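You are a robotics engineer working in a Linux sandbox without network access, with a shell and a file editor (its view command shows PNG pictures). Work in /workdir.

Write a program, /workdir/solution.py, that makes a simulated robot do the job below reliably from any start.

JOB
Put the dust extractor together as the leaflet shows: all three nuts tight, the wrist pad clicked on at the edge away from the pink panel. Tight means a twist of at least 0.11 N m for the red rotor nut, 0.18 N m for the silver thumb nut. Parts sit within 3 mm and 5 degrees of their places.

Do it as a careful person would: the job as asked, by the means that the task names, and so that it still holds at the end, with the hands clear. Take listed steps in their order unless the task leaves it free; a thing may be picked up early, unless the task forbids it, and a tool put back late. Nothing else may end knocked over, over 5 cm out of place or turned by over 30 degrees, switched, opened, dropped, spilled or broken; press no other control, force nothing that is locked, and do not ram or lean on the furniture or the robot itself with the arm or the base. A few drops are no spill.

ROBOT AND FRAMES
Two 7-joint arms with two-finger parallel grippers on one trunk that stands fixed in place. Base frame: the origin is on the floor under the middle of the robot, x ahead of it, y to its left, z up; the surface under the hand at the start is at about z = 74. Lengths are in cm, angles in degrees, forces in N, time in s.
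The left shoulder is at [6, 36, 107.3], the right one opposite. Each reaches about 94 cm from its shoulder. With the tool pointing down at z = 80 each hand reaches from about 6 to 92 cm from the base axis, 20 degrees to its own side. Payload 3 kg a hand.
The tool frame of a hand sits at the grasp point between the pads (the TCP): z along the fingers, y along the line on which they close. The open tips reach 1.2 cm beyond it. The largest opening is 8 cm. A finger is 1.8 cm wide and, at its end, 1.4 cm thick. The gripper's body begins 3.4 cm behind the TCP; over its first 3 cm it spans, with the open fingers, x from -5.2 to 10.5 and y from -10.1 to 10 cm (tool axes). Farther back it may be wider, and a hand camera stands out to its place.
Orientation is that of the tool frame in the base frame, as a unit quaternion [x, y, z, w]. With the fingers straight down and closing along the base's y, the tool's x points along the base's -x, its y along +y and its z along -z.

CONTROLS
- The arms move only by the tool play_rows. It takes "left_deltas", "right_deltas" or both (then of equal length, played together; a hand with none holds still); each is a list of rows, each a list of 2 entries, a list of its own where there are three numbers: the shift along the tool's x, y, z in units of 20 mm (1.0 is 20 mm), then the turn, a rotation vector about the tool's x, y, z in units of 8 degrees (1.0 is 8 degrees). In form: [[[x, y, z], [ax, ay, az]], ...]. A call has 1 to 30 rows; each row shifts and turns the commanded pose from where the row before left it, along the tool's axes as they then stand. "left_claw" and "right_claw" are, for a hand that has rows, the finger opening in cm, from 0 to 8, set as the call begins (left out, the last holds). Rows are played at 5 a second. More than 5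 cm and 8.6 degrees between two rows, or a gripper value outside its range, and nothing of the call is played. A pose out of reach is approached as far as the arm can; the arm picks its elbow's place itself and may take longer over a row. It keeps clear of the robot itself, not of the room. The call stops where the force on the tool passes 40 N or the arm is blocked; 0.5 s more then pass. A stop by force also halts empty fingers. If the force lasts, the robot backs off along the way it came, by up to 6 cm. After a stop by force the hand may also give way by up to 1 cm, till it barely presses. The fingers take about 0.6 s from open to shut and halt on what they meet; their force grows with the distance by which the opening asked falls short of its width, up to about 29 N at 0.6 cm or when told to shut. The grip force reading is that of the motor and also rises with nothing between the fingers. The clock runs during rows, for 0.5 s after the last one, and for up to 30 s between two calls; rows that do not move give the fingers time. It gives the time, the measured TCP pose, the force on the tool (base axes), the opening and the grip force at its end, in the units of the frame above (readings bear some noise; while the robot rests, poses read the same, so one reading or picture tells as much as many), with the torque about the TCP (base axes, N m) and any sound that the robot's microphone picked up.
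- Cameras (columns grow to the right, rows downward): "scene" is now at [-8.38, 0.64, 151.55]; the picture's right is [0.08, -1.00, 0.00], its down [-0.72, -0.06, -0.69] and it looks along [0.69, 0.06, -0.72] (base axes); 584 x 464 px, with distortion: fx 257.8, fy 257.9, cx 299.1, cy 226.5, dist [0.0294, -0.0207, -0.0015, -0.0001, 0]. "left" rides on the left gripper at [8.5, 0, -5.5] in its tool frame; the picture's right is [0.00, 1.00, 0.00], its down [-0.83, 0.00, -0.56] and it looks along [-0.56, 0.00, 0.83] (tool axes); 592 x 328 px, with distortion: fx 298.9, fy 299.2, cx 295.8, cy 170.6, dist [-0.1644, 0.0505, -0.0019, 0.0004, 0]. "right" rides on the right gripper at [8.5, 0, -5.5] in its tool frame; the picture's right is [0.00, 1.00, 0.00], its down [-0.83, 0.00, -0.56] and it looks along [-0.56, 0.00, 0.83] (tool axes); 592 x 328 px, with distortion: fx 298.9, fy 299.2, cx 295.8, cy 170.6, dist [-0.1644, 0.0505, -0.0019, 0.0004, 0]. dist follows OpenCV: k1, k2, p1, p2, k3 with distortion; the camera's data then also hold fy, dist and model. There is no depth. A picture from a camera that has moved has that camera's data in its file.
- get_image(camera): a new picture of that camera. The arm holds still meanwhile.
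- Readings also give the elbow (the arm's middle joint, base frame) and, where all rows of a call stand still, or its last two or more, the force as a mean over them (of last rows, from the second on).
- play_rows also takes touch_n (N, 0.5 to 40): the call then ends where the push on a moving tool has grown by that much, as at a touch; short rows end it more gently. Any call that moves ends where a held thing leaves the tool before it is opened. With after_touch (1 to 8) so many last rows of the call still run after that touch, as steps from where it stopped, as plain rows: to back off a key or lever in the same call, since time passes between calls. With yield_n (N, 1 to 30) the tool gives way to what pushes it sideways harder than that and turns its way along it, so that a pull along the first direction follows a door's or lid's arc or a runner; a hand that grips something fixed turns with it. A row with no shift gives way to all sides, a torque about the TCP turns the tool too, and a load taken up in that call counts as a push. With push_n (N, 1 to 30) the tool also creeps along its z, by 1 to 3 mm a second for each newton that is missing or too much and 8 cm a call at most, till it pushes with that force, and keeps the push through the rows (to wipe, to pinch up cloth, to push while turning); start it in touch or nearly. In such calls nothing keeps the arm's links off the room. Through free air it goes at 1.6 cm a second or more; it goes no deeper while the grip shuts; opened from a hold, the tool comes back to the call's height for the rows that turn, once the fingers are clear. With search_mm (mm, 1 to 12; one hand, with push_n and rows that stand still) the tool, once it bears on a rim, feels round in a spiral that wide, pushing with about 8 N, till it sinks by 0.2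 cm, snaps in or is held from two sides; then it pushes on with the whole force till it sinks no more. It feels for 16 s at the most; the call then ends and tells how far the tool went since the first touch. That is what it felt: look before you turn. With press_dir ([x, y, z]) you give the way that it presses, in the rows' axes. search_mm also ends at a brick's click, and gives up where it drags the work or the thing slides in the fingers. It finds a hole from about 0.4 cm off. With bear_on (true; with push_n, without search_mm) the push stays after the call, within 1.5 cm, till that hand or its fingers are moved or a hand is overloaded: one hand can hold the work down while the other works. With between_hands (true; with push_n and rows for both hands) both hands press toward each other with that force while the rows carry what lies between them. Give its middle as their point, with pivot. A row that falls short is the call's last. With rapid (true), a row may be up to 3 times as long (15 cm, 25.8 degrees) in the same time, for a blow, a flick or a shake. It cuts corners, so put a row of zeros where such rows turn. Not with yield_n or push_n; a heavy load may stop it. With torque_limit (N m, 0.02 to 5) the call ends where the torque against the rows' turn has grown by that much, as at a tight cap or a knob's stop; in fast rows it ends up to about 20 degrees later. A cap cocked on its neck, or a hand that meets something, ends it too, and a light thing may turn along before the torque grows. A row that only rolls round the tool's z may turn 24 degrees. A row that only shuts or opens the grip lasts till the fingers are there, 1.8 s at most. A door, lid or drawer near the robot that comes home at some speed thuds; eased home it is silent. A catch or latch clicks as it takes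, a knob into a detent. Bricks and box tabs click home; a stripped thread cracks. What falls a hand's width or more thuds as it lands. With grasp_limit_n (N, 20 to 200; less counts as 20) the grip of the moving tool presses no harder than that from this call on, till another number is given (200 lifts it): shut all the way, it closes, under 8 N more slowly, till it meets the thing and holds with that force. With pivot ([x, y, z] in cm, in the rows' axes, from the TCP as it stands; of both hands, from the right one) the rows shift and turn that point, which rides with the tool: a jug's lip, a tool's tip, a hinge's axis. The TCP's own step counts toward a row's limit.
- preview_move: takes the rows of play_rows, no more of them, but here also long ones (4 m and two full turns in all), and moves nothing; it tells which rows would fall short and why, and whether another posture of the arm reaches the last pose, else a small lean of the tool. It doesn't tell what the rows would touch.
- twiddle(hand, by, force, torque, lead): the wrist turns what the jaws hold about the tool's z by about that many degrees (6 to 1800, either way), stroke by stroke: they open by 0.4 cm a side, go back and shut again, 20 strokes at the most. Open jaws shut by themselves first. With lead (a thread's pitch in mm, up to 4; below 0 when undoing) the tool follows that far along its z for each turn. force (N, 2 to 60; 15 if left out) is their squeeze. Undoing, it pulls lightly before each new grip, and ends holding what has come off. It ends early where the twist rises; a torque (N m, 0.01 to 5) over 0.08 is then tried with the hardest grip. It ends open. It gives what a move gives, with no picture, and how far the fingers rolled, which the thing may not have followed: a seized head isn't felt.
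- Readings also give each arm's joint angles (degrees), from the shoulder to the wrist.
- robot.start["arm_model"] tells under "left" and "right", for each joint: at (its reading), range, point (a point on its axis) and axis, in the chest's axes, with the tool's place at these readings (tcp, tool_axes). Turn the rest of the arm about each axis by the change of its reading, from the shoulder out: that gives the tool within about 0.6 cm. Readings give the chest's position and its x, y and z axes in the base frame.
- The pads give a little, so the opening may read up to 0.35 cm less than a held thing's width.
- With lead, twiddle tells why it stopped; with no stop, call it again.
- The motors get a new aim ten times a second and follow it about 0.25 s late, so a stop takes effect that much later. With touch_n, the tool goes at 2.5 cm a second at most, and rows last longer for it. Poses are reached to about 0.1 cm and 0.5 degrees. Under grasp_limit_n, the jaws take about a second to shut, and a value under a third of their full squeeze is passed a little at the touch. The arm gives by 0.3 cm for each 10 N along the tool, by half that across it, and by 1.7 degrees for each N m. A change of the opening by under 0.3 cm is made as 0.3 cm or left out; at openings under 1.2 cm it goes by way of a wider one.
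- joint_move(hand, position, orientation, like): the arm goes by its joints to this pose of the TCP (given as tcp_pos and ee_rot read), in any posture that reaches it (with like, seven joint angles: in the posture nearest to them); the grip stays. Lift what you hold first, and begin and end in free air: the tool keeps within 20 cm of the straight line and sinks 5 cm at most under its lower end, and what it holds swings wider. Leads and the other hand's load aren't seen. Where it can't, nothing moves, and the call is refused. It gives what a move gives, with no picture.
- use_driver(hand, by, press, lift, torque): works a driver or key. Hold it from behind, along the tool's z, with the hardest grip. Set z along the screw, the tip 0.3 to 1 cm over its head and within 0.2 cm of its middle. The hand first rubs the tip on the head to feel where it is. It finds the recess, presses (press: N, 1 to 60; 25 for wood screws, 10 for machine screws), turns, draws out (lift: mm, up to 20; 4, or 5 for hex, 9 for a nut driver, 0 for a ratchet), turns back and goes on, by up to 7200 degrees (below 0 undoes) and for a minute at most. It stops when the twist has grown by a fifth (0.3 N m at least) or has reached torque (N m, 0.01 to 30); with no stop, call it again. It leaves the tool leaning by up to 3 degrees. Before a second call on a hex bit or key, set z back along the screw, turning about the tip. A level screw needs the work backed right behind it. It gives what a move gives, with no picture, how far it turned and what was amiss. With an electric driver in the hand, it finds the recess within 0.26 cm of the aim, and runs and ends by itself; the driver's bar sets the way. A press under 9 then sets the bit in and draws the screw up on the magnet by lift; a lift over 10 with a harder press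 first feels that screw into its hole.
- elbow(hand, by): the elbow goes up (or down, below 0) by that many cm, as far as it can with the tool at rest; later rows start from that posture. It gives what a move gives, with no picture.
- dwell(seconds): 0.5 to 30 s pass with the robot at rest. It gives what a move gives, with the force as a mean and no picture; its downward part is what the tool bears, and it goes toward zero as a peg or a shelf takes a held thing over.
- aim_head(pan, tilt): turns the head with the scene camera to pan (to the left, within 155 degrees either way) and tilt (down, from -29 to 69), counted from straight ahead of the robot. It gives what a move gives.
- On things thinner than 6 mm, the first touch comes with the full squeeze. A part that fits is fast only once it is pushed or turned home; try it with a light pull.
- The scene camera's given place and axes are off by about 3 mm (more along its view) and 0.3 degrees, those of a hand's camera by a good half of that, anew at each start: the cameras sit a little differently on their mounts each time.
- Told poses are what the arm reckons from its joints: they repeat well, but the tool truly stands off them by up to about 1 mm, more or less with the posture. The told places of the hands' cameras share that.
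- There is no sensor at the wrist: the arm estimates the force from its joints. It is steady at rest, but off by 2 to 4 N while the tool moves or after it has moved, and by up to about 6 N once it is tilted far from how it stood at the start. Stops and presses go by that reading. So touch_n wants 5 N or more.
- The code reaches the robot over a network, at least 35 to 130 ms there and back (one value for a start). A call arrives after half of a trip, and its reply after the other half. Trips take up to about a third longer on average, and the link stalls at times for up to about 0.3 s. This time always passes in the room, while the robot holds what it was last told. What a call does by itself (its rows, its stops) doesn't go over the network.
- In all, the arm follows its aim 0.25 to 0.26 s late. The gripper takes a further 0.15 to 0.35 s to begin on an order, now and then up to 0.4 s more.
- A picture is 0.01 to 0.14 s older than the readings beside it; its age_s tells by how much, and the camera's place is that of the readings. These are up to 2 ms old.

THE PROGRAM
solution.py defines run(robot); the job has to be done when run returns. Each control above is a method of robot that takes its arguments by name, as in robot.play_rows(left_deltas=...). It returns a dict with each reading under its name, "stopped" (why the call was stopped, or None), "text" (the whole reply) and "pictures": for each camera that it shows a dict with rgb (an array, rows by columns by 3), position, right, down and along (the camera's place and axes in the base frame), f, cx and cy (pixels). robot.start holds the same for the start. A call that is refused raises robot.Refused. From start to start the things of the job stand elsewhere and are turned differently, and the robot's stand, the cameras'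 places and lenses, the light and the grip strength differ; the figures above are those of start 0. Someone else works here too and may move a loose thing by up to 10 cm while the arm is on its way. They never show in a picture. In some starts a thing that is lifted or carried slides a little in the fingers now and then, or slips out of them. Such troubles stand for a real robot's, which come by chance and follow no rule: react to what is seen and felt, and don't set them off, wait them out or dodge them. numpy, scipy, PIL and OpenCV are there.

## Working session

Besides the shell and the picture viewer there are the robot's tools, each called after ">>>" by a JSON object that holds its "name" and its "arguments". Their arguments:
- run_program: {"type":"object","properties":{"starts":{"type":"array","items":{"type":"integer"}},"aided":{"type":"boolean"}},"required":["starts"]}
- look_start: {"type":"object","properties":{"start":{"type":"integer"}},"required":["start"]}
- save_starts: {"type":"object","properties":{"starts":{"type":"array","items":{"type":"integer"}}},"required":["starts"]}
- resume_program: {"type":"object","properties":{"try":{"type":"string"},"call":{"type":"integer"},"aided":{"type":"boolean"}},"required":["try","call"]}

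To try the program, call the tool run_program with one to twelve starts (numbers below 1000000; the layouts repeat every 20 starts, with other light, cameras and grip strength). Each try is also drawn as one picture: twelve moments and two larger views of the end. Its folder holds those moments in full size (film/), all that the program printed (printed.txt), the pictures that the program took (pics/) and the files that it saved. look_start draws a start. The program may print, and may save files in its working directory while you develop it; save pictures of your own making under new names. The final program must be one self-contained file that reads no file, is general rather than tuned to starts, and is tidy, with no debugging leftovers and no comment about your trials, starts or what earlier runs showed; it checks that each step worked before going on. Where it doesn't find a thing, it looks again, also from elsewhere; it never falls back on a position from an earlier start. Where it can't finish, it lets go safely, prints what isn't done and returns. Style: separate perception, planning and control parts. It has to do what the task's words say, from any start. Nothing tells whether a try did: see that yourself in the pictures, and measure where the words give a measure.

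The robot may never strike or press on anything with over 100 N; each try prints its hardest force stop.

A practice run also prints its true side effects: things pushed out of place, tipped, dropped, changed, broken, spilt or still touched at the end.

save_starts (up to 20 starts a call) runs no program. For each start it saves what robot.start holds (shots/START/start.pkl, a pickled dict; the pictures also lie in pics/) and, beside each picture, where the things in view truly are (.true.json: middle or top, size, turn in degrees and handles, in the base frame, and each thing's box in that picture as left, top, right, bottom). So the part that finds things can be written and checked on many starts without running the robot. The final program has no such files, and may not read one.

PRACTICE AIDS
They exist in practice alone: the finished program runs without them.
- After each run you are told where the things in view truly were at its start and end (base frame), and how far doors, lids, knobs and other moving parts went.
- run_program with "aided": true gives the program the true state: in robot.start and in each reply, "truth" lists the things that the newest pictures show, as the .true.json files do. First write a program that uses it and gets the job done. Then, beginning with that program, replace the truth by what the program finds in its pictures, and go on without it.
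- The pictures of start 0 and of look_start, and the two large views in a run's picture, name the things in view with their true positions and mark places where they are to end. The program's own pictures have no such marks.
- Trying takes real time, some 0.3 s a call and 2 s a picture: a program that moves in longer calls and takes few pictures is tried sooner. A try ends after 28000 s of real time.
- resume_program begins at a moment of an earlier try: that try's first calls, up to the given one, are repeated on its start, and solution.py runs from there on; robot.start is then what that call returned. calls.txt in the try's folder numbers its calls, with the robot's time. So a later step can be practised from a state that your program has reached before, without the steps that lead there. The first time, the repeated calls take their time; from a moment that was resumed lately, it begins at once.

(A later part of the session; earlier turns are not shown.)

```bash
cd /workdir && awk '/track_held silver/{c++} c==1{print} /seated True/{if(c==1)exit}' runs/044_start404/log.txt | cut -c1-170 | awk 'NR<=12 || NR>44'
```

```text
 492.9    track_held silver nut (60.82 -13.93 84.77 y-30.6 t1.7) 0.72 d[-0.05  0.01 -0.04] T[60.7 -13.9 84.7 y-120 t0] 
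 492.9    track_level grille (66.67 -9.00 81.46 y-139.5 t0.0) 0.74 moved 0.03 T[66.6 -9.0 81.4 y-139 t0] 
 494.0       c287 l 2  p [60.91, -13.87, 85.38] h-42.2 F [-0.7, 0.3, -1.7] Mz -0.02 w 2.45 37.3 j7 4.6 ey 17.8 
 496.3       c288 l 12 {'touch_n': 6.0} p [60.82, -14.02, 83.77] h-42.3 F [0.2, 0.0, 0.8] Mz -0.03 w 2.45 37.2 j7 4.8 ey 17.47 ['stopped in row 9 (left hand): the force o
 496.3   inserted at (60.84 -14.02 82.36 y-30.6 t0.3)
 497.5       c289 l 1 {'claw': 3.37} p [60.95, -13.9, 83.74] h-42.2 F [0.6, 0.0, -0.7] Mz 0.01 w 3.35 0.0 j7 4.7 ey 17.51 
 499.1       c290 l 5  p [60.9, -14.07, 83.81] h51.8 F [-0.5, 0.2, -1.6] Mz -0.07 w 3.35 0.1 j7 90.9 ey 14.79 
 500.4       c291 l 1 {'claw': 2.3200000000000003} p [60.85, -14.04, 83.82] h51.8 F [-0.3, 0.1, -1.3] Mz -0.11 w 2.51 17.5 j7 90.8 ey 14.79 
 503.2       c292 l 11  p [60.86, -14.01, 83.72] h-172.7 F [0.0, -0.5, -0.1] Mz -0.09 w 2.48 18.4 j7 -115.5 ey 21.39 
 504.4       c293 l 1 {'claw': 3.37} p [60.86, -14.02, 83.72] h-172.5 F [0.1, -0.5, 0.0] Mz -0.08 w 3.37 0.1 j7 -115.4 ey 21.39 
 507.2       c294 l 11  p [60.89, -14.1, 83.73] h52.0 F [-0.2, -0.4, -1.3] Mz -0.03 w 3.37 0.0 j7 91.0 ey 14.69 
 508.1       c295 l 1 {'claw': 2.3200000000000003} p [60.87, -14.07, 83.72] h51.8 F [-0.3, 0.0, -1.3] Mz -0.02 w 2.53 17.6 j7 90.8 ey 14.69 
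 578.0       c328 l 11  p [60.93, -14.04, 83.24] h-172.4 F [-1.4, 0.0, -1.0] Mz -0.03 w 2.52 19.2 j7 -115.6 ey 21.3 
 579.5       c329 l 1 {'claw': 3.37} p [60.93, -14.03, 83.24] h-172.4 F [-1.1, 0.0, -1.2] Mz 0.04 w 3.32 0.2 j7 -115.5 ey 21.3 
 582.3       c330 l 11  p [60.89, -14.09, 83.25] h52.0 F [0.9, -0.3, -1.1] Mz -0.14 w 3.32 0.1 j7 90.6 ey 14.59 
 583.5       c331 l 1 {'claw': 0} p [60.83, -14.09, 83.24] h52.0 F [-1.3, -0.6, -1.2] Mz 0.0 w 2.46 37.1 j7 90.7 ey 14.59 
 584.6       c332 l 3  p [60.83, -14.09, 83.23] h46.0 F [-5.9, 1.9, 1.6] Mz 0.31 w 2.46 36.9 j7 85.2 ey 14.71 
 585.8       c333 l 3  p [60.87, -14.05, 83.23] h40.0 F [-1.5, 2.3, -0.3] Mz 0.17 w 2.49 37.3 j7 79.7 ey 14.91 
 587.0       c334 l 3  p [60.88, -14.06, 83.23] h33.8 F [0.2, -1.3, -0.2] Mz 0.13 w 2.51 37.6 j7 74.2 ey 15.1 
 588.2       c335 l 3  p [60.91, -14.05, 83.23] h27.7 F [2.2, -0.8, -0.4] Mz 0.12 w 2.49 36.7 j7 68.6 ey 15.32 
 589.3       c336 l 3  p [60.89, -14.06, 83.23] h21.6 F [-1.4, 1.0, 0.6] Mz -0.08 w 2.46 37.4 j7 63.0 ey 15.51 
 590.6       c337 l 3  p [60.91, -14.05, 83.23] h15.9 F [1.0, -0.9, 0.3] Mz 0.21 w 2.45 36.7 j7 57.8 ey 15.7 
 591.8       c338 l 1 {'claw': 3.37} p [60.88, -14.04, 83.22] h15.6 F [-0.4, -0.5, -0.9] Mz -0.05 w 3.35 0.1 j7 57.5 ey 15.7 
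 591.8   twist 0.360
 592.8       c339 l 1 {'claw': 4.0} p [60.88, -14.04, 83.22] h15.6 F [-0.4, -0.3, -0.8] Mz -0.06 w 3.95 0.1 j7 57.5 ey 15.7 
 594.4       c340 l 5  p [60.88, -14.01, 90.01] h15.6 F [-0.8, -0.5, -1.3] Mz -0.06 w 3.95 0.0 j7 57.6 ey 16.81 
 596.5       c341 l 8 {'claw': 6.0} p [63.86, -11.51, 92.06] h-39.5 F [0.1, 0.2, -1.0] Mz -0.09 w 5.95 0.1 j7 3.3 ey 19.29 
 596.5    shot 54 look_down
 596.5    track_level grille (66.65 -9.09 81.46 y-139.3 t0.0) 0.73 moved 0.09 T[66.5 -9.1 81.4 y-139 t0] 
 596.5    judge silver nut sup 0.59 col 1.00 [-0.07  0.01  0.06] tilt 0.5
 596.5   seated True T[60.7 -14.1 81.7 y-147 t0] T[66.4 -9.1 74.0 y-139 t0]
```

```bash
cd /workdir && awk '/track_held silver/{c++} c==1{print} /seated True/{if(c==1)exit}' runs/044_start406/log.txt | cut -c1-150 | awk 'NR<=8 || (NR>36 && NR<52)'; sed -n '325,330p' runs/044_start406/calls.txt; cat x6.py
```

```text
 520.6    track_held silver nut (65.78 2.34 84.79 y-17.6 t1.0) 0.67 d[ 0.01 -0.04 -0.05] T[65.8 2.4 84.7 y-107 t0] 
 520.6    track_level grille (65.59 -5.05 81.40 y89.5 t0.1) 0.76 moved 0.13 T[65.6 -5.1 81.4 y89 t0] 
 521.7       c302 l 2  p [65.61, 2.59, 85.27] h-29.0 F [-0.8, 0.4, 2.1] Mz 0.02 w 2.47 27.8 j7 -0.2 ey 23.11 
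 523.4       c303 l 11 {'touch_n': 6.0} p [65.7, 2.53, 84.58] h-29.0 F [-0.1, 0.8, 2.1] Mz 0.03 w 2.47 27.6 j7 -0.2 ey 22.89 ['stopped in row 6 (left 
 524.8       c304 l 4 {'push_n': 9} p [65.65, 2.53, 84.16] h-29.1 F [-1.4, -1.4, 2.1] Mz -0.08 w 2.47 28.3 j7 0.0 ey 22.81 
 526.0       c305 l 7 {'touch_n': 6.0} p [65.59, 2.52, 83.71] h-29.1 F [-0.2, 0.5, 1.7] Mz 0.03 w 2.47 28.1 j7 0.0 ey 22.79 ['stopped in row 3 (left h
 526.0   inserted at (65.54 2.50 82.31 y-17.2 t0.2)
 527.2       c306 l 1 {'claw': 3.37} p [65.7, 2.63, 83.74] h-29.1 F [0.1, -0.1, 1.7] Mz 0.05 w 3.36 0.2 j7 -0.1 ey 22.79 
 588.0       c335 l 11  p [65.54, 2.57, 83.34] h65.0 F [-1.2, 0.9, 0.2] Mz 0.06 w 3.38 0.1 j7 84.9 ey 18.89 
 588.9       c336 l 1 {'claw': 2.3200000000000003} p [65.58, 2.49, 83.32] h64.7 F [-1.5, 0.7, -0.2] Mz -0.19 w 2.54 18.9 j7 84.7 ey 18.89 
 592.4       c337 l 11  p [65.57, 2.53, 83.24] h-159.4 F [0.3, 0.7, 0.6] Mz -0.02 w 2.52 18.8 j7 -116.3 ey 28.51 
 594.4       c338 l 1 {'claw': 3.37} p [65.55, 2.5, 83.3] h-159.4 F [0.1, 1.3, 0.3] Mz 0.01 w 3.34 0.0 j7 -116.3 ey 28.51 
 597.1       c339 l 11  p [65.56, 2.53, 83.31] h65.1 F [-0.4, 1.1, -0.4] Mz -0.17 w 3.34 0.0 j7 84.6 ey 18.69 
 598.1       c340 l 1 {'claw': 2.3200000000000003} p [65.53, 2.48, 83.31] h64.5 F [-4.6, 0.8, 1.1] Mz -0.01 w 2.5 18.7 j7 84.4 ey 18.6 
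 600.8       c341 l 11  p [65.55, 2.54, 83.23] h-159.8 F [-0.9, 4.2, 0.3] Mz -0.13 w 2.47 18.0 j7 -116.1 ey 28.78 
 602.2       c342 l 1 {'claw': 3.37} p [65.56, 2.47, 83.27] h-159.3 F [-0.7, 0.0, 0.2] Mz -0.08 w 3.38 0.0 j7 -115.7 ey 28.68 
 605.0       c343 l 11  p [65.53, 2.52, 83.28] h65.0 F [-1.2, -0.8, 0.2] Mz -0.1 w 3.38 0.0 j7 85.5 ey 18.92 
 606.4       c344 l 1 {'claw': 2.3200000000000003} p [65.53, 2.49, 83.28] h64.7 F [-0.6, -0.6, 0.0] Mz 0.04 w 2.52 19.0 j7 85.2 ey 18.92 
 609.2       c345 l 11  p [65.54, 2.55, 83.22] h-159.4 F [-1.5, 1.5, 0.1] Mz -0.05 w 2.54 16.8 j7 -116.2 ey 28.61 
 610.6       c346 l 1 {'claw': 3.37} p [65.54, 2.55, 83.22] h-159.4 F [-1.3, 0.6, 0.2] Mz -0.02 w 3.34 0.0 j7 -116.2 ey 28.61 
 613.4       c347 l 11  p [65.56, 2.51, 83.2] h65.3 F [-0.9, 0.4, -0.1] Mz 0.08 w 3.34 0.1 j7 85.1 ey 18.69 
 614.4       c348 l 1 {'claw': 0} p [65.55, 2.51, 83.2] h64.5 F [0.9, -0.4, -0.2] Mz 0.02 w 2.47 28.4 j7 84.5 ey 18.69 
 615.5       c349 l 3  p [65.55, 2.51, 83.2] h59.1 F [1.7, -0.1, 0.2] Mz 0.17 w 2.47 27.8 j7 79.8 ey 18.9 
325 567.0 s play_rows
326 568.2 s play_rows
327 570.9 s play_rows
328 572.3 s play_rows
329 575.0 s play_rows
330 576.7 s play_rows
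# dev harness: resume with frame and grille on, and only the pad to go
def run(robot):
    A=Assembler(robot)
    A.hands['left'].mount=Pose([0.107, -0.012, -0.112],rotation([-0.116, 0.145, 0.069]))
    A.hands['right'].mount=Pose([-0.101, -0.158, -0.083],rotation([0.093, -0.019, -0.0]))
    A.scene.done+= [LEAFLET[2],LEAFLET[5]]
    try:
        A.complete(LEAFLET[8])
    except Exception: _log(_tb.format_exc()); raise
    finally: _pk.dump(_SHOTS,open('shots.pkl','wb'))
```

```bash
cd /workdir && ls && wc -l src/*.py && cat mk && cat devtail.py && cat x6.py
```

```text
DA
L
L2
Q
R
S
TW
cases.pkl
data
dev.py
devtail.py
ed.py
geo.py
h1.py
lib0.py
mk
mont.py
mounts.pkl
o1.txt
o2.txt
old
pics
runs
shots
shp.py
slips.py
solution.py
src
start0
t1.py
t10.py
t11.py
t12.py
t13.py
t14.py
t15.py
t16.py
t17.py
t18.py
t19.py
t2.py
t20.py
t21.py
t22.py
t23.py
t24.py
t25.py
t26.py
t27.py
t28.py
t3.py
t4.py
t5.py
t6.py
t7.py
t8.py
t9.py
tab.py
v
x1.py
x2.py
x3.py
x4.py
x5.py
x6.py
   83 src/a_geometry.py
  246 src/b_models.py
  173 src/c_view.py
  249 src/d_search.py
  134 src/e_scene.py
  439 src/f_plan.py
  601 src/g_control.py
 1925 total
#!/bin/bash
cd /workdir; cat src/[a-g]_*.py > solution.py; [ "$1" = final ] || cat devtail.py >> solution.py; [ -f "$1" ] && cat $1 >> solution.py; python3 -m pyflakes solution.py 2>/dev/null; python3 -c "import solution"


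# ---- dev instrumentation ----
import pickle as _pk, time as _tm, traceback as _tb, builtins as _bi
_LOG=None; _SHOTS=[]; _ST={'tag':'','R':None}
def _log(*a):
    global _LOG
    if _LOG is None: _LOG=open('log.txt','w')
    _LOG.write('%6.1f '%(_ST['R']['clock'] if _ST['R'] else 0)+' '.join(str(x) for x in a)+'\n'); _LOG.flush()
def print(*a):
    import sys
    _log('##',*a); _bi.print(*a)
    if sys.exc_info()[0] and not issubclass(sys.exc_info()[0],Setback): _log(_tb.format_exc()); _bi.print('ERROR',_tb.format_exc()[-600:])
def _ps(p): return '(%.2f %.2f %.2f y%.1f t%.1f)'%(*p.p,p.yaw,p.tilt)
def _truth(word,near=None):
    T=[t for t in (_ST['R'].get('truth') or []) if t['name'].endswith(word) or (word=='red nut' and t['name']=='red rotor nut') or (word=='silver nut' and t['name']=='silver thumb nut')]
    if near is not None: T=sorted(T,key=lambda t:np.linalg.norm(np.array(t['centre'][:2])-near[:2]))[:1]
    return ' '.join('T[%.1f %.1f %.1f y%.0f t%.0f]'%(*t['centre'][:2],t['foot_top_z'][0],t['yaw'],t['tilt']) for t in T)
_call=Hand.call
def _hcall(self,control,**a):
    _ST['R']=self.readings; _ST['n']=_ST.get('n',0)+1
    r=_call(self,control,**a); s=self.side
    if control=='get_image':
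        p=dict(r['pictures'][s]); p.update(tag=_ST['tag'],housing=_ST.get('housing',lambda:None)(),cam=s,truth=r.get('truth'),mount=None if self.mount is None else (self.mount.p,self.mount.R),call=_ST['n'],state={k:v for k,v in self.readings.items() if k not in('pictures','arm_model','truth')})
        import io; from PIL import Image
        b=io.BytesIO(); Image.fromarray(p['rgb']).save(b,'PNG',compress_level=1); p['rgb']=b.getvalue()
        _SHOTS.append(p); _log('   shot',len(_SHOTS)-1,_ST['tag'])
    else:
        ex=[l.split('; the commanded')[0][:170] for l in r['text'].split('\n') if not l.startswith(('left','right','chest','head','clock','stops so'))]
        o={k.replace(s+'_',''):v for k,v in a.items() if not k.endswith('deltas') and v is not None} if control=='play_rows' else control
        _log('      c%d'%_ST['n'],s[0],len(a.get(s+'_deltas',[])),o or '','p',r[s+'_tcp_pos'],'h%.1f'%heading_of(self.pose),'F',r[s+'_wrist_force'],'Mz',r[s+'_moment'][2],'w',r[s+'_gripper_width'],r[s+'_grip_force'],'j7',r[s+'_joint angles'][6],'ey',r[s+'_elbow'][1],ex or '')
    return r
Hand.call=_hcall
_play=Hand.play
def _hplay(self,*a,**k):
    r=_play(self,*a,**k); d=self.pose.p-self.aim.p
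    if np.abs(d).max()>0.12: _log('        off aim',np.round(d,2))
    return r
Hand.play=_hplay
_js=judge_seat
def judge_seat(kind,seat,view,play):
    global fit
    o=fit; got=[]
    fit=lambda *a,**k:(got.append(o(*a,**k)),got[-1])[1]
    r=_js(kind,seat,view,play); fit=o; pose=got[-1]
    _log('   judge',kind.name,'sup %.2f col %.2f'%(support(kind.edges,pose,view),colour_match(kind,pose,view)),np.round(pose.p-seat.p,2),'tilt %.1f'%pose.tilt)
    return r
def _wrapm(name):
    f=getattr(Assembler,name)
    def g(self,*a,**k):
        _ST['housing']=lambda:None if self.scene.housing is None else (self.scene.housing.p,self.scene.housing.R,len(self.scene.done))
        old=_ST['tag']; _ST['tag']=name+(' '+a[0].kind.name if a and isinstance(a[0],(Step,Part)) else '')
        if name in('complete','survey','let_go','make_room'): _log('>',_ST['tag'],'call',_ST.get('n',0))
        try:
            r=f(self,*a,**k)
            if name=='survey':
                _log('  housing',_ps(self.scene.housing),_truth('housing'))
                for p in self.scene.loose: _log('  loose',p.kind.name,_ps(p.pose))
                for b in self.scene.boards: _log('  board',np.round(b.size,1),_ps(b.pose))
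            if name=='locate': _log('  located',_ps(a[0].pose),_truth(a[0].kind.name,a[0].pose.p))
            if name=='tighten': _log('  twist %.3f'%r)
            if name=='is_seated': _log('  seated',r,_truth(a[0].kind.name,a[0].place(self.scene.housing).p),_truth('housing'))
            if name=='insert': _log('  inserted at',_ps(self.hand.pose@self.in_hand))
            return r
        finally: _ST['tag']=old
    setattr(Assembler,name,g)
for _n in 'complete survey calibrate find_pink_panel look_down is_seated inspect locate make_room aim insert tighten let_go'.split():
    if hasattr(Assembler,_n): _wrapm(_n)
def _wrapf(name,fmt):
    f=globals()[name]
    def g(*a,**k):
        t=_tm.process_time(); r=f(*a,**k); _log('  ',name,fmt(r,*a),'%.1fs'%(_tm.process_time()-t) if _tm.process_time()-t>1 else ''); return r
    globals()[name]=g
_wrapf('track_level',lambda r,k,e,v:'%s %s %.2f moved %.2f %s'%(k.name,_ps(r[0]),r[1],r[0].gap(e),_truth(k.name)))
_wrapf('track_held',lambda r,k,e,v:'%s %s %.2f d%s %s'%(k.name,_ps(r[0]),r[1],np.round((r[0].p-e.p)@v.tool.R,2),_truth(k.name,e.p)))
_wrapf('find',lambda r,k,*a:k.name+' '+' '.join('%.2f%s'%(m,_ps(p.pose)) for m,p in r[:3]))
_wrapf('best_grasp',lambda r,sc,arm,st,p,*a:'%s %s heading %.0f lean %.0f open %.1f drawback %.0f crowd %.0f strain %.0f'%(_ps(p.pose),_truth(p.kind.name,p.pose.p),heading_of(r.tool),lean_of(r.tool),r.opening,r.drawback,crowding(sc,p,r.tool,r.opening),arm.strain(r.tool)))
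_wrapf('laying',lambda r,sc,arm,p,ih:'%s lean %.0f part %s crowd %.0f strain %.0f'%(np.round(r.p,1),lean_of(r),_ps(r@ih),crowding(sc,p,r.raised(.6),p.kind.opening),arm.strain(r)))
_wrapf('slide_plan',lambda r,*a:str(r))
_run=run
def run(robot):
    try: _run(robot)
    except Exception: _log(_tb.format_exc()); raise
    finally: _pk.dump(_SHOTS,open('shots.pkl','wb'))
# dev harness: resume with frame and grille on, and only the pad to go
def run(robot):
    A=Assembler(robot)
    A.hands['left'].mount=Pose([0.107, -0.012, -0.112],rotation([-0.116, 0.145, 0.069]))
    A.hands['right'].mount=Pose([-0.101, -0.158, -0.083],rotation([0.093, -0.019, -0.0]))
    A.scene.done+= [LEAFLET[2],LEAFLET[5]]
    try:
        A.complete(LEAFLET[8])
    except Exception: _log(_tb.format_exc()); raise
    finally: _pk.dump(_SHOTS,open('shots.pkl','wb'))
```

```bash
cd /workdir && cat src/g_control.py
```

```text
# ----------------------------------------------------------------------------
# Control
# ----------------------------------------------------------------------------

STILL = [[0, 0, 0], [0, 0, 0]]
TOUCH = 6.0
ATTEMPTS = 10
PITCH = 0.1
HOVER = 5.5


def row_between(a, b):
    step = a.inverse() @ b
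    return [(step.p / 2).tolist(), (rotation_vector(step.R) / 8).tolist()]


class Hand:
    """Moves one hand and reads its senses. Both hands share the latest readings."""

    def __init__(self, robot, side, readings):
        model = robot.start["arm_model"][side]
        self.robot, self.side, self.readings = robot, side, readings
        self.arm = Arm(side, np.array(model["point"][0], float), np.array(model["range"][6], float))
        self.aim = self.pose   # the commanded pose, from which the next row starts
        self.elbow_inward = False
        self.mount = None
        self.heard = ""

    def call(self, control, **arguments):
        """Uses one of the robot's controls, and keeps its readings and the sounds that it heard."""
        try:
            reply = getattr(self.robot, control)(**arguments)
        except self.robot.Refused as refusal:
            raise Setback(f"a call was refused: {refusal}") from refusal
        self.readings.update(reply)
        self.heard += " ".join(re.findall(r"heard.*", reply["text"]))
        return reply

    def reading(self, name):
        return self.readings[f"{self.side}_{name}"]

    @property
    def pose(self):
        return Pose(self.reading("tcp_pos"), Rotation.from_quat(self.reading("ee_rot")).as_matrix())

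    @property
    def heading(self):
        roll = self.arm.sign * self.reading("joint angles")[6]
        return nearest_angle(heading_of(self.aim), self.arm.bearing(self.aim.p) + roll)

    @property
    def swivel(self):
        """How far the elbow is swung out of the arm's upright plane."""
        return abs(self.reading("joint angles")[2])

    @property
    def twist(self):
        return self.reading("moment")[2]

    def holds(self, kind, squarely=True):
        """Whether the opening fits a part of that kind. A small one reads wider if it is not held squarely."""
        widths = kind.width, TOPPLED_HOLDS.get(kind, kind).width
        excess = 0.3 if squarely or kind not in SMALL else 0.7
        return any(-0.3 < self.reading("gripper_width") - width < excess for width in widths)

    def look(self):
        picture = self.call("get_image", camera=self.side)["pictures"][self.side]
        return View(picture, self.pose, self.reading("gripper_width"), self.mount or Pose())

    def play(self, rows, claw=None, **options):
        """Plays rows and says whether they were stopped."""
        options[f"{self.side}_deltas"] = rows
        if claw is not None:
            options[f"{self.side}_claw"] = claw
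        reply, start = self.call("play_rows", **options), self.aim
        for shift, turn in rows:
            self.aim = self.aim @ Pose(np.multiply(shift, 2), rotation(np.multiply(turn, 8)))
        if reply["stopped"] or "push_n" in options:
            way = start.R[:, 2] if "push_n" in options else unit(self.aim.p - start.p)
            self.aim = start.shifted(way * (way @ (self.pose.p - start.p)))
        if "now the measured" in reply["text"] or not self.is_at(self.aim):
            self.aim = self.pose
        return bool(reply["stopped"])

    def grip(self, opening):
        self.play([STILL], opening)

    def release(self):
        """Opens the fingers a little if they are shut on something."""
        if self.reading("grip_force") > 3:
            self.grip(min(self.reading("gripper_width") + 1.5, 8.0))

    def rows_to(self, target, stride):
        """Rows along the straight line to a pose, which turn the wrist the way that it can go."""
        start, headings = self.aim, np.array([self.heading, self.arm.heading(target)])
        leans = np.array([rotation_vector(rotation([0, 0, -heading]) @ pose.R @ DOWN)
                          for heading, pose in zip(headings, (start, target))])
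        turn = abs(headings[1] - headings[0]) + np.linalg.norm(leans[1] - leans[0])
        count = int(max(np.linalg.norm(target.p - start.p) / stride, turn / 8.4)) + 1
        poses = [Pose(mix @ [start.p, target.p], rotation([0, 0, mix @ headings]) @ rotation(mix @ leans) @ DOWN)
                 for mix in np.linspace([1, 0], [0, 1], count + 1)]
        return [row_between(a, b) for a, b in zip(poses, poses[1:])]

    def travel(self, target, stride, **options):
        """Heads straight for a pose and says whether something stopped the hand."""
        for _ in range(4):
            rows = self.rows_to(target, stride) + [STILL]
            if self.play(rows[:30], **options):
                return True
            if len(rows) <= 31:
                break
        return False

    def is_at(self, target):
        miss = self.pose.inverse() @ target
        return np.linalg.norm(miss.p) < 0.5 and np.linalg.norm(rotation_vector(miss.R)) < 2

    def mind_elbow(self, p):
        """Swings the elbow inward for work near the shoulder, lest it go outward into the room; else keeps it up."""
        inward, reach = self.arm.reach_to(p) < NEAR + 4 * self.elbow_inward, self.arm.reach_to(self.aim.p)
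        if inward and not self.elbow_inward:
            self.withdraw(self.arm.towards(p, NEAR + 10))
            self.take_posture(inward)
        elif not inward and (self.elbow_inward or self.swivel > (30 if reach > FAR and self.aim.p[2] > 89 else 60)):
            self.withdraw(self.aim.p if reach > FAR else self.arm.towards(self.aim.p, FAR))
            self.call("elbow", hand=self.side, by=25)
            if self.swivel > 30:
                self.take_posture(inward)
        self.elbow_inward = inward

    def withdraw(self, place):
        """Takes the hand upright to the free air above a place."""
        self.rise(92)
        self.move(hand_pose([*place[:2], self.aim.p[2]], self.heading))

    def take_posture(self, inward):
        self.call("joint_move", hand=self.side, position=self.aim.p.tolist(),
                  orientation=Rotation.from_matrix(self.aim.R).as_quat().tolist(),
                  like=self.arm.posture(self.aim, inward).tolist())

    def go(self, target, stride=4.0, claw=None, within=0.5):
        if self.aim.gap(target) > 6:
            self.mind_elbow(target.p)
        self.move(target, stride, claw, within)

    def move(self, target, stride=4.0, claw=None, within=0.5):
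        """Moves through free air. A miss that the joints' play does not explain is an error of the aim."""
        for _ in range(3):
            if self.travel(target, stride, claw=claw):
                raise Setback(f"the {self.side} hand was stopped: {self.readings['stopped']}")
            miss = self.aim.inverse() @ self.pose
            self.aim = self.aim @ Pose(beyond(miss.p, 0.05), rotation(beyond(rotation_vector(miss.R), 0.25)))
            if self.is_at(target) and self.pose.gap(target) < within:
                break
        if not self.is_at(target):
            raise Setback(f"the {self.side} hand falls short of its aim")

    def lower(self, target, stride=0.25):
        """Moves down until the hand touches something, and says whether it did."""
        return self.travel(target, stride, touch_n=TOUCH)

    def rise(self, z):
        if self.pose.p[2] < z - 0.5:
            self.go(self.aim.raised(z - self.aim.p[2]), 2.0)

    def take_hold(self, kind, grasp, opening, distance):
        """Comes to a grasp from that far behind it and shuts the fingers."""
        self.heard = ""
        self.go(grasp @ Pose((0, 0, -distance)), claw=opening)
        if distance > HOVER:
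            self.go(grasp @ Pose((0, 0, -HOVER)), 2.0)
        for _ in range(3):
            self.lower(grasp, 0.3)
            short = (self.pose.inverse() @ grasp).p[2]
            if short < 0.25:
                break
        if short > (0.7 if kind in SMALL else 0.3):
            raise Setback("the fingers came down on something")
        self.grip(0)
        if not self.holds(kind, squarely=False):
            raise Setback("the fingers did not get it")

    def spin(self, p, heading):
        """Sets the hand upright at a place and rolls it to a heading."""
        turn = self.heading - heading
        count = int(abs(turn) / 23.5) + 1
        upright = row_between(self.aim, hand_pose(p, self.heading))
        if self.play([upright] + [[[0, 0, 0], [0, 0, turn / count / 8]]] * count):
            raise Setback(f"the {self.side} hand was stopped: {self.readings['stopped']}")

    def park(self):
        if not self.is_at(self.arm.rest_pose()):
            self.rise(92)
            self.go(self.arm.rest_pose())


class Assembler:
    """Does the leaflet's steps, checks each one, and takes it up anew after a setback."""

    def __init__(self, robot):
        readings = dict(robot.start)
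        self.hands = {side: Hand(robot, side, readings) for side in ("left", "right")}
        self.scene = Scene([hand.arm for hand in self.hands.values()])
        self.hand = self.hands["left"]
        self.held = None       # the part in the hand, where it was taken from
        self.in_hand = None    # its pose in the tool frame
        self.surveys = 0
        self.lost = True       # whether the table has to be surveyed

    def run(self):
        for step in LEAFLET:
            if not self.complete(step):
                break
        for hand in self.hands.values():
            self.safely(hand.park)
        if self.scene.pending:
            print("Not done:", ", ".join(step.kind.name for step in self.scene.pending))
        else:
            print("The extractor is assembled.")

    @staticmethod
    def safely(action):
        try:
            action()
        except TROUBLES as trouble:
            print(f"While clearing the hand: {trouble}")

    def complete(self, step):
        """Tries a step until it is done, and says whether it is."""
        for _ in range(ATTEMPTS):
            try:
                self.attempt(step)
                return True
            except TROUBLES as trouble:
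                print(f"{step.kind.name}: {trouble}")
                self.lost = self.lost or isinstance(trouble, Lost)
                self.safely(self.let_go)
        return False

    def attempt(self, step):
        """One go at a step. A part that already sits in its place only has to be made fast."""
        scene, kind = self.scene, step.kind
        if self.lost:
            self.survey()
        part = scene.next_part(kind)
        if not (scene.extractor.aside(part.centre) < 0 and self.is_seated(step) and self.take_again(step, part)):
            self.make_room(part)
            self.fetch(step, part)
            self.insert(step)
        self.fasten(step)
        if not self.is_seated(step):
            raise Setback("it is not seen on its seat")
        scene.loose.remove(part)
        scene.done.append(step)

    def use(self, side):
        """Gives the work to one hand, with the other out of its way."""
        for hand in self.hands.values():
            if hand.side != side:
                hand.park()
        self.hand = self.hands[side]
        return self.hand

    # Looking

    def survey(self):
        """Looks over the whole table for the extractor, the loose parts and the boards."""
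        scene, looks = self.scene, {}
        self.surveys += 1
        for side in self.hands:
            hand, views = self.use(side), []
            hand.rise(95)
            for pose in hand.arm.viewpoints(self.surveys - 1):
                hand.go(pose, claw=8.0)
                views.append(hand.look())
            looks[side] = views, area_around([WORKSPACE[:, 0].mean(), 25 * hand.arm.sign], 35)
        scene.housing = find_extractor(scene.cover, looks.values())
        if scene.housing is None:
            raise Lost("the housing is not in sight")
        for side in reversed(self.hands):
            if self.hands[side].mount is None:
                self.calibrate(side)
            for view in looks[side][0]:
                view.camera = view.told @ self.hands[side].mount
                view.hide(scene.extractor.hull())
        self.find_pink_panel()
        kinds = [step.kind for step in scene.pending]
        scene.loose = find_loose([kind for kind in kinds if kind.period], looks.values(), scene.likelihood)
        scene.boards = scene.boards or find_boards(looks["left"][0] + looks["right"][0], scene.loose)
        scene.loose += find_loose([kind for kind in kinds if not kind.period], looks.values(), scene.likelihood)
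        self.lost = False

    def calibrate(self, side):
        """Finds the camera's true seat on a hand by looking at the housing from all round."""
        hand, views = self.use(side), []
        for turn in (90, 20, -55, -130):
            hand.go(hand.arm.over(self.scene.housing.p, 96, hand.arm.sign * turn))
            views.append(hand.look())
        hand.mount = calibrate(HOUSING, self.scene.housing, views)
        if hand.mount is None:
            raise Lost("the views of the housing disagree")

    def find_pink_panel(self):
        """Turns the housing's frame so that the pink panel is on its -y side."""
        scene, hand = self.scene, self.hand
        scene.housing = min((scene.housing, scene.housing @ HALF_TURN),
                            key=lambda pose: hand.arm.reach_to(pose.apply([0, -1, 0])))
        before_wall = hand.arm.over(scene.housing.apply([0, -9, 0]), 93).p
        hand.go(hand_pose(before_wall, scene.housing.yaw + 90))
        view = hand.look()
        self.measure_extractor(view)
        if not shows_pink_panel(scene.housing, view):
            scene.housing = scene.housing @ HALF_TURN

    def measure_extractor(self, view):
        housing = track_extractor(self.scene.housing, self.scene.cover, view)
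        if housing is None:
            raise Lost("the housing has moved")
        self.scene.housing = housing

    def look_down(self, p):
        """A picture from the empty hand above a place on the extractor."""
        self.hand.rise(90)
        self.hand.go(self.hand.arm.over(p, 92), claw=6.0)
        return self.hand.look()

    def is_seated(self, step):
        """Looks whether a step's part is on its seat, and if so measures the extractor by the way."""
        scene = self.scene
        view = self.look_down((step.place(scene.housing).p + scene.housing.p) / 2)
        housing = track_extractor(scene.housing, step if step.kind in COVERS else scene.cover, view)
        seated = housing is not None and judge_seat(step.kind, step.place(housing), view, step.rest - step.seat[2])
        if seated:
            scene.housing = housing
        return seated

    def look_round(self, p, turns):
        """Pictures of a place, with the hand turned by each of these angles."""
        hand, views = self.hand, []
        height = max(p[2] + 15, TABLE + 16)
        hand.rise(height)
        hand.mind_elbow(p)
        for turn in turns:
            hand.go(hand.arm.facing(p, height, hand.arm.sign * turn), claw=7.0)
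            views.append(hand.look())
        return views

    def locate(self, part):
        """Looks at the place where a part was last seen, and moves it to where it is found."""
        kind, barred = part.kind, functools.partial(self.scene.bars, part)
        top = np.clip(part.pose.p[2], BOARD_TOP, TABLE + HOUSING.size[2])
        place = np.array([*part.centre[:2], (BOARD_TOP + top) / 2])
        views = self.look_round(place, (45, -45) if top < BOARD_TOP + 1 else (70, 0, -70))
        for sure, found in find(kind, [(views, area_around(place, 12))], (TABLE, top), barred)[:3]:
            if sure < SURE or found.pose.tilt > 15 or np.linalg.norm(found.centre - place) > 4:
                views = self.look_round(found.centre, (-90, -25, 25, 90))
                floors = TABLE, found.centre[2] + 1
                sure, found = (find(kind, [(views, area_around(found.centre, 2.5))], floors, barred) or [(0, None)])[0]
            if sure > LIKELY:
                part.pose = attitude(found, views)
                return views
        self.scene.refute(part)
        raise Lost("it is not where it was")

    def inspect(self, part, grasp, views):
        """Comes near a part and measures it once more, just before it is taken."""
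        hand, above = self.hand, grasp.tool @ Pose((0, 0, -HOVER))
        hand.go(above.raised(max(hand.aim.p[2] - above.p[2], 0)), claw=grasp.opening)
        hand.go(above, 3.0)
        near = hand.look()
        part.pose = refine(part, views + [near])
        if agreement(part, near) < 0.35 and self.scene.extractor.aside(part.centre) > 0:
            raise Setback("it has moved")

    # Handling

    def make_room(self, part):
        """Slides the extractor if an arm would lack reach or room, and calls up the hand for a part."""
        scene = self.scene
        shift = slide_plan(scene)
        if shift is not None:
            self.slide(shift)
        self.use(scene.arm_for(part.pose.p).side)
        if part.kind is GRILLE and scene.extractor.aside(part.centre) > 7:   # once held, it hides the extractor
            self.measure_extractor(self.look_down(scene.housing.p))

    def slide(self, shift):
        """Draws the extractor along the table by the topmost part in its middle."""
        scene = self.scene
        hand = self.use(scene.arm_for(scene.housing.p).side)
        self.measure_extractor(self.look_down(scene.housing.p))
        kind, handle = scene.handle.kind, scene.handle.place(scene.housing)
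        p = handle.apply(kind.grip)
        if kind is FRAME:
            grasp = hand_pose(p + 0.7 * UP, nearest_angle(handle.yaw + 90, hand.heading, 180))
        else:
            grasp = hand_pose(p, hand.arm.easy_heading(scene.housing, p))
        hand.take_hold(kind, grasp, kind.opening, 90 - grasp.p[2])
        goal = hand.aim.shifted(shift)
        for _ in range(3):
            if not hand.travel(goal, 0.6, touch_n=18):
                break
        scene.housing = scene.housing.shifted((hand.pose.p - p) * [1, 1, 0])
        hand.grip(kind.opening)
        self.measure_extractor(self.look_down(scene.housing.p))

    def fetch(self, step, part):
        """Finds a part, takes it and lifts it."""
        scene, hand = self.scene, self.hand
        expected, views = part.pose, self.locate(part)
        if np.linalg.norm(part.pose.p - expected.p) > 2 and slide_plan(scene) is not None:
            raise Setback("the hand needs more room for it")
        grasp = best_grasp(scene, hand.arm, step, part)
        try:
            self.inspect(part, grasp, views)
            grasp = best_grasp(scene, hand.arm, step, part, grasp.tool)
            hand.take_hold(part.kind, grasp.tool, grasp.opening, HOVER)
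        except Setback:
            scene.failed.append(grasp.tool)
            raise
        self.held, self.in_hand = part, hand.aim.inverse() @ part.pose
        hand.go(hand.aim @ Pose((0, 0, -1.5)), 0.5)
        self.check_grip()
        if self.in_hand.tilt < 180 - FROM_BELOW or is_sideways(self.in_hand):
            self.pass_on(part)
            raise Setback("it had toppled and is laid right first")
        if self.in_hand.tilt < 180 - STEEP or not hand.holds(part.kind):
            raise Setback("it leans and is laid flat first")
        self.carry(hand.aim)

    def pass_on(self, part):
        """Turns a part that is held from below or sideways, by giving it to the other hand."""
        giver, kind = self.hand, part.kind
        taker = next(hand for hand in self.hands.values() if hand is not giver)
        giver.rise(MEETING[2])
        giver.go(hand_pose(MEETING, 0), 2.5)
        giver.move(giver.arm.offering(self.in_hand))
        self.check_grip()
        pose = giver.pose @ self.in_hand
        grasp = taking_over(Part(kind, pose), giver.pose)
        try:
            taker.move(grasp @ Pose((0, 0, -10)))
            taker.take_hold(kind, grasp, kind.opening, HOVER)
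            self.hand, self.in_hand = taker, taker.aim.inverse() @ pose
        finally:
            empty = giver if self.hand is taker else taker
            empty.release()
            empty.move(empty.aim @ Pose((0, 0, -8)), 2.0)
            empty.move(empty.arm.rest_pose())
            self.hand.move(hand_pose(MEETING, self.hand.heading))
            part.pose = self.hand.pose @ self.in_hand

    def take_again(self, step, part):
        """Takes hold of a part that seems to be in its place, and says whether it was there."""
        scene, hand, kind = self.scene, self.hand, step.kind
        self.in_hand = hand_pose(kind.grip, (kind.headings or [0])[0]).inverse()
        grasps = [seating(scene, hand.arm, step, Pose.level((0, 0, 0), turn) @ self.in_hand) for turn in (0, 180)]
        grasp = min(grasps, key=hand.arm.strain).raised(step.rest - step.seat[2])
        try:
            hand.take_hold(kind, grasp, kind.opening, 90 - grasp.p[2])
        except Setback:
            self.let_go()
            return False
        self.held, self.in_hand = part, grasp.inverse() @ step.place(scene.housing).raised(step.rest - step.seat[2])
        return True

    def carry(self, tool):
        """Takes the held part to above a hand pose, at a height that clears the studs."""
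        lowest = Part(self.held.kind, tool @ self.in_hand).hull()[:, 2].min()
        self.hand.go(tool.raised(CARRY_HEIGHT - lowest), 2.5)
        self.check_grip()

    def check_grip(self):
        if not self.hand.holds(self.held.kind, squarely=False):
            raise Setback("it slipped out of the fingers")

    def aim(self, step):
        """Measures the held part and the extractor in one picture, and returns the hand pose that seats the part."""
        scene, hand, kind = self.scene, self.hand, step.kind
        self.carry(seating(scene, hand.arm, step, self.in_hand))
        view = hand.look()
        pose, share = track_held(kind, view.tool @ self.in_hand, view)
        if share < 0.4 or pose.tilt > 12:
            raise Setback("it sits askew in the fingers")
        self.in_hand = view.tool.inverse() @ pose
        if kind is not GRILLE:
            view.hide(Part(kind, pose).hull())
            self.measure_extractor(view)
        return seating(scene, hand.arm, step, self.in_hand)

    def insert(self, step):
        """Lowers the held part until it rests, feeling for the way in if it lands too high."""
        hand = self.hand

        def excess():
            self.check_grip()
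            return (hand.pose @ self.in_hand).p[2] - self.scene.housing.p[2] - step.rest

        tolerance = min((step.entry - step.rest) / 2, 0.6)
        for _ in range(3):
            seated = self.aim(step)
            hand.go(seated.raised(step.entry - step.seat[2] + 0.7), 2.0, within=0.09)
            touched = hand.lower(seated.raised(step.rest - step.seat[2] - 0.9))
            for options in ({}, {"search_mm": 4}):
                if excess() > tolerance:
                    hand.play([STILL] * 4, push_n=9, **options)
                    touched = hand.lower(hand.aim.raised(-excess() - 0.9))
            if touched and -0.7 < excess() < tolerance:
                return
            self.carry(hand.aim)
        raise Setback("it does not go in")

    def fasten(self, step):
        """Makes the held part fast if it needs that, and lets go of it."""
        if step.kind is PAD:
            self.click_on()
        self.held.pose, self.held = step.place(self.scene.housing), None
        if step.twist:
            self.screw_down(step)
        self.hand.grip(step.kind.opening)
        self.hand.rise(90)

    def click_on(self):
        """Pushes the pad home; if no click is heard, a light pull tells whether it is fast."""
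        hand = self.hand
        for force in (24, 30, 36):
            if force <= 30:
                hand.play([STILL] * 5, push_n=force)
            else:
                hand.play([STILL] * 3, push_n=1)
                hand.travel(hand.aim.raised(-1.6), 0.1, touch_n=force)
            if re.search("snap|click", hand.heard):
                return
        hand.play([STILL] * 3, push_n=1)
        start = hand.aim
        if not (hand.travel(start.raised(0.8), 0.15, touch_n=TOUCH) and hand.pose.p[2] < start.p[2] + 0.5):
            raise Setback("it does not click on")

    def screw_down(self, step):
        """Runs a nut down with a light grip, which slips once it is seated, and tightens it with the full one."""
        hand, kind = self.hand, step.kind
        axis = (hand.pose @ self.in_hand).apply(UP * kind.size[2] / 2)[:2]
        floor = self.scene.housing.p[2] + kind.grip[2]
        to_turn = (step.rest - step.seat[2]) / PITCH * 360
        low, high = hand.arm.free_headings(self.scene.housing, [*axis, floor + step.seat[2]])
        light, loose = kind.width - 0.15, kind.width + 0.9

        def place(turned):
            return [*axis, floor + max(step.rest - PITCH * turned / 360, step.seat[2])]

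        turned = 0.0
        while turned < 2.2 * to_turn:
            hand.grip(loose)
            hand.spin(place(turned), high)
            if turned > min(to_turn, 2200) and self.tighten(loose) > step.twist + 0.06:
                return
            hand.grip(light)
            if not hand.holds(kind):
                raise Setback("it is not on its thread")
            turned += hand.heading - low
            hand.spin(place(turned), low)
        raise Setback("it does not get tight")

    def tighten(self, loose):
        """Turns the nut on in small steps with the full grip and returns the greatest twist that it took."""
        hand, twists = self.hand, []
        hand.grip(0)
        for _ in range(6):
            hand.play([[[0, 0, 0], [0, 0, 6 / 8]], STILL, STILL])
            twists.append(hand.twist)
        hand.grip(loose)
        return max(twists) - hand.twist

    def let_go(self):
        """Leaves the hand empty and high, with what it held laid down, on a board if it can get there."""
        hand, part, self.held = self.hand, self.held, None
        if part:
            low = TABLE + part.kind.grip[2]
            if hand.holds(part.kind, squarely=False):
                tool = laying(self.scene, hand.arm, part, self.in_hand)
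                self.safely(lambda: self.carry_back(part, tool))
                low = tool.p[2] - 0.9
            if hand.holds(part.kind, squarely=False):
                hand.lower(hand.aim.raised(low - hand.aim.p[2]))
            part.pose = hand.pose @ self.in_hand
        hand.release()
        hand.rise(92)

    def carry_back(self, part, tool):
        """Takes the held part to just above the hand pose that lays it down."""
        hand = self.hand
        near = hand.pose.gap(tool) < 6 and hand.pose.p[2] < tool.p[2] + 1
        hand.rise(tool.p[2] + 4 if near else CARRY_HEIGHT + part.kind.grip[2] + 1)
        hand.go(tool.raised(hand.aim.p[2] - tool.p[2]), 2.5)
        hand.go(tool.raised(2.0), 2.0)


def run(robot):
    Assembler(robot).run()
```

```bash
cd /workdir && grep -l twiddle -r old/* x*.py 2>/dev/null | head; grep -l twiddle runs/*/log.txt runs/*/printed.txt runs/*/calls.txt 2>/dev/null | awk -F/ '{print $2}' | cut -c1-3 | sort | uniq -c; cat TW DA
```

```text
      1 006
      1 007
      1 008
      1 009
      1 010
      1 011
      1 016
#!/usr/bin/env python3
import glob,re,sys,numpy as np
for d in sorted(sum((glob.glob('runs/%s_start*'%r) for r in sys.argv[1:]),[])):
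    try: L=open(d+'/log.txt').read().split('\n')
    except: continue
    part=None; out=[]; cur=[]; base=[]
    mz=lambda l:float(re.search(r' Mz (\S+)',l)[1])
    for i,l in enumerate(L):
        m=re.search(r'> complete (\D+) call',l)
        if m:
            if cur: out.append((part,cur)); cur=[]
            part=m[1]
        if ' twist ' in l:
            C=[x for x in L[max(i-14,0):i] if ' Mz ' in x][-9:]
            cur.append([mz(x) for x in C]); gf=float(re.search(r' w \S+ (\S+)',C[-2])[1])
    s=d[5:]+' gf %.0f '%gf if out else d
    for part,c in out:
        c=np.array(c); base+=list(c[:,0])+list(c[:,-1])
        s+='| %s n%d mean %.2f last %.2f '%(part[:3],len(c),c[:,3:8].mean(),c[-1,3:8].mean())
    if base: print(s,'| base %.2f sd %.2f'%(np.mean(base),np.std(base)))
#!/usr/bin/env python3
import glob,re,sys,numpy as np
rows=[]
for d in sorted(sum((glob.glob('runs/%s_start*'%r) for r in sys.argv[1:]),[])):
    try: L=open(d+'/log.txt').read().split('\n')
    except: continue
    y0=None; s=''; gf=0; n=0; ms=[]
    for i,l in enumerate(L):
        m=re.search(r'track_held (red|silver) nut .* T\[.* y(\S+) t',l)
        if m: part,y0=m[1],float(m[2]); h0=None; n=0; ms=[]
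        m=re.search(r'track_level .* T\[.* y(\S+) t',l)
        if m and y0 is not None and h0 is None: h0=float(m[1]); hk=l.split()[2]
        if m: h1=float(m[1])
        if ' twist ' in l:
            C=[x for x in L[max(i-14,0):i] if ' Mz ' in x][-9:]; gf=float(re.search(r' w \S+ (\S+)',C[-2])[1]); n+=1
            z=[float(re.search(r' Mz (\S+)',x)[1]) for x in C]; ms.append(np.mean(z[3:8])-(z[0]+z[-1])/2)
        m=re.search(r'seated True T\[\S+ \S+ (\S+) y(\S+) t',l)
        if m and y0 is not None and h0 is not None:
            dl=((y0-h0)-(float(m[2])-h1)+90)%360-90
            s+=' | %s %4.0f n%d m%.2f z%s'%(part[:3],dl,n,np.mean(ms),m[1]); rows.append((part,dl,gf)); y0=None
    print(d[5:],'gf %.0f'%gf,s)
```

```bash
cd /workdir && for f in $(grep -l twiddle runs/*/log.txt runs/*/printed.txt runs/*/calls.txt 2>/dev/null); do echo "== $f"; grep -i -h "twiddle" $f | cut -c1-220 | head -6; done; grep -h -i "rolled\|twist" runs/00[6-9]*/printed.txt runs/01[016]*/printed.txt | cut -c1-400 | head -40
```

```text
== runs/006_start12/calls.txt
32 60.9 s twiddle
34 71.9 s twiddle
36 83.1 s twiddle
38 94.0 s twiddle
== runs/007_start12/calls.txt
32 60.9 s twiddle
34 71.9 s twiddle
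36 83.1 s twiddle
38 94.0 s twiddle
40 105.3 s twiddle
42 115.1 s twiddle
== runs/008_start12/calls.txt
32 60.9 s twiddle
34 71.9 s twiddle
36 83.1 s twiddle
38 94.0 s twiddle
40 105.3 s twiddle
42 115.1 s twiddle
== runs/009_start12/calls.txt
32 60.9 s twiddle
34 71.9 s twiddle
36 83.1 s twiddle
38 94.0 s twiddle
40 105.3 s twiddle
42 115.1 s twiddle
== runs/010_start12/calls.txt
32 60.9 s twiddle
34 71.9 s twiddle
36 83.1 s twiddle
38 94.0 s twiddle
40 105.3 s twiddle
42 115.1 s twiddle
== runs/011_start12/calls.txt
32 60.9 s twiddle
34 71.9 s twiddle
36 83.1 s twiddle
38 94.0 s twiddle
40 105.3 s twiddle
42 115.1 s twiddle
== runs/016_start12/calls.txt
32 60.9 s twiddle
34 71.9 s twiddle
36 83.1 s twiddle
38 94.0 s twiddle
40 105.3 s twiddle
42 115.1 s twiddle
```

```bash
cd /workdir && for r in 006 007 008 010 016; do echo "== $r"; cat runs/${r}_start12/printed.txt | cut -c1-420 | tail -22; done; grep -rn twiddle old --include=*.py | head
```

```text
== 006
== 007
== 008
== 010
== 016
```

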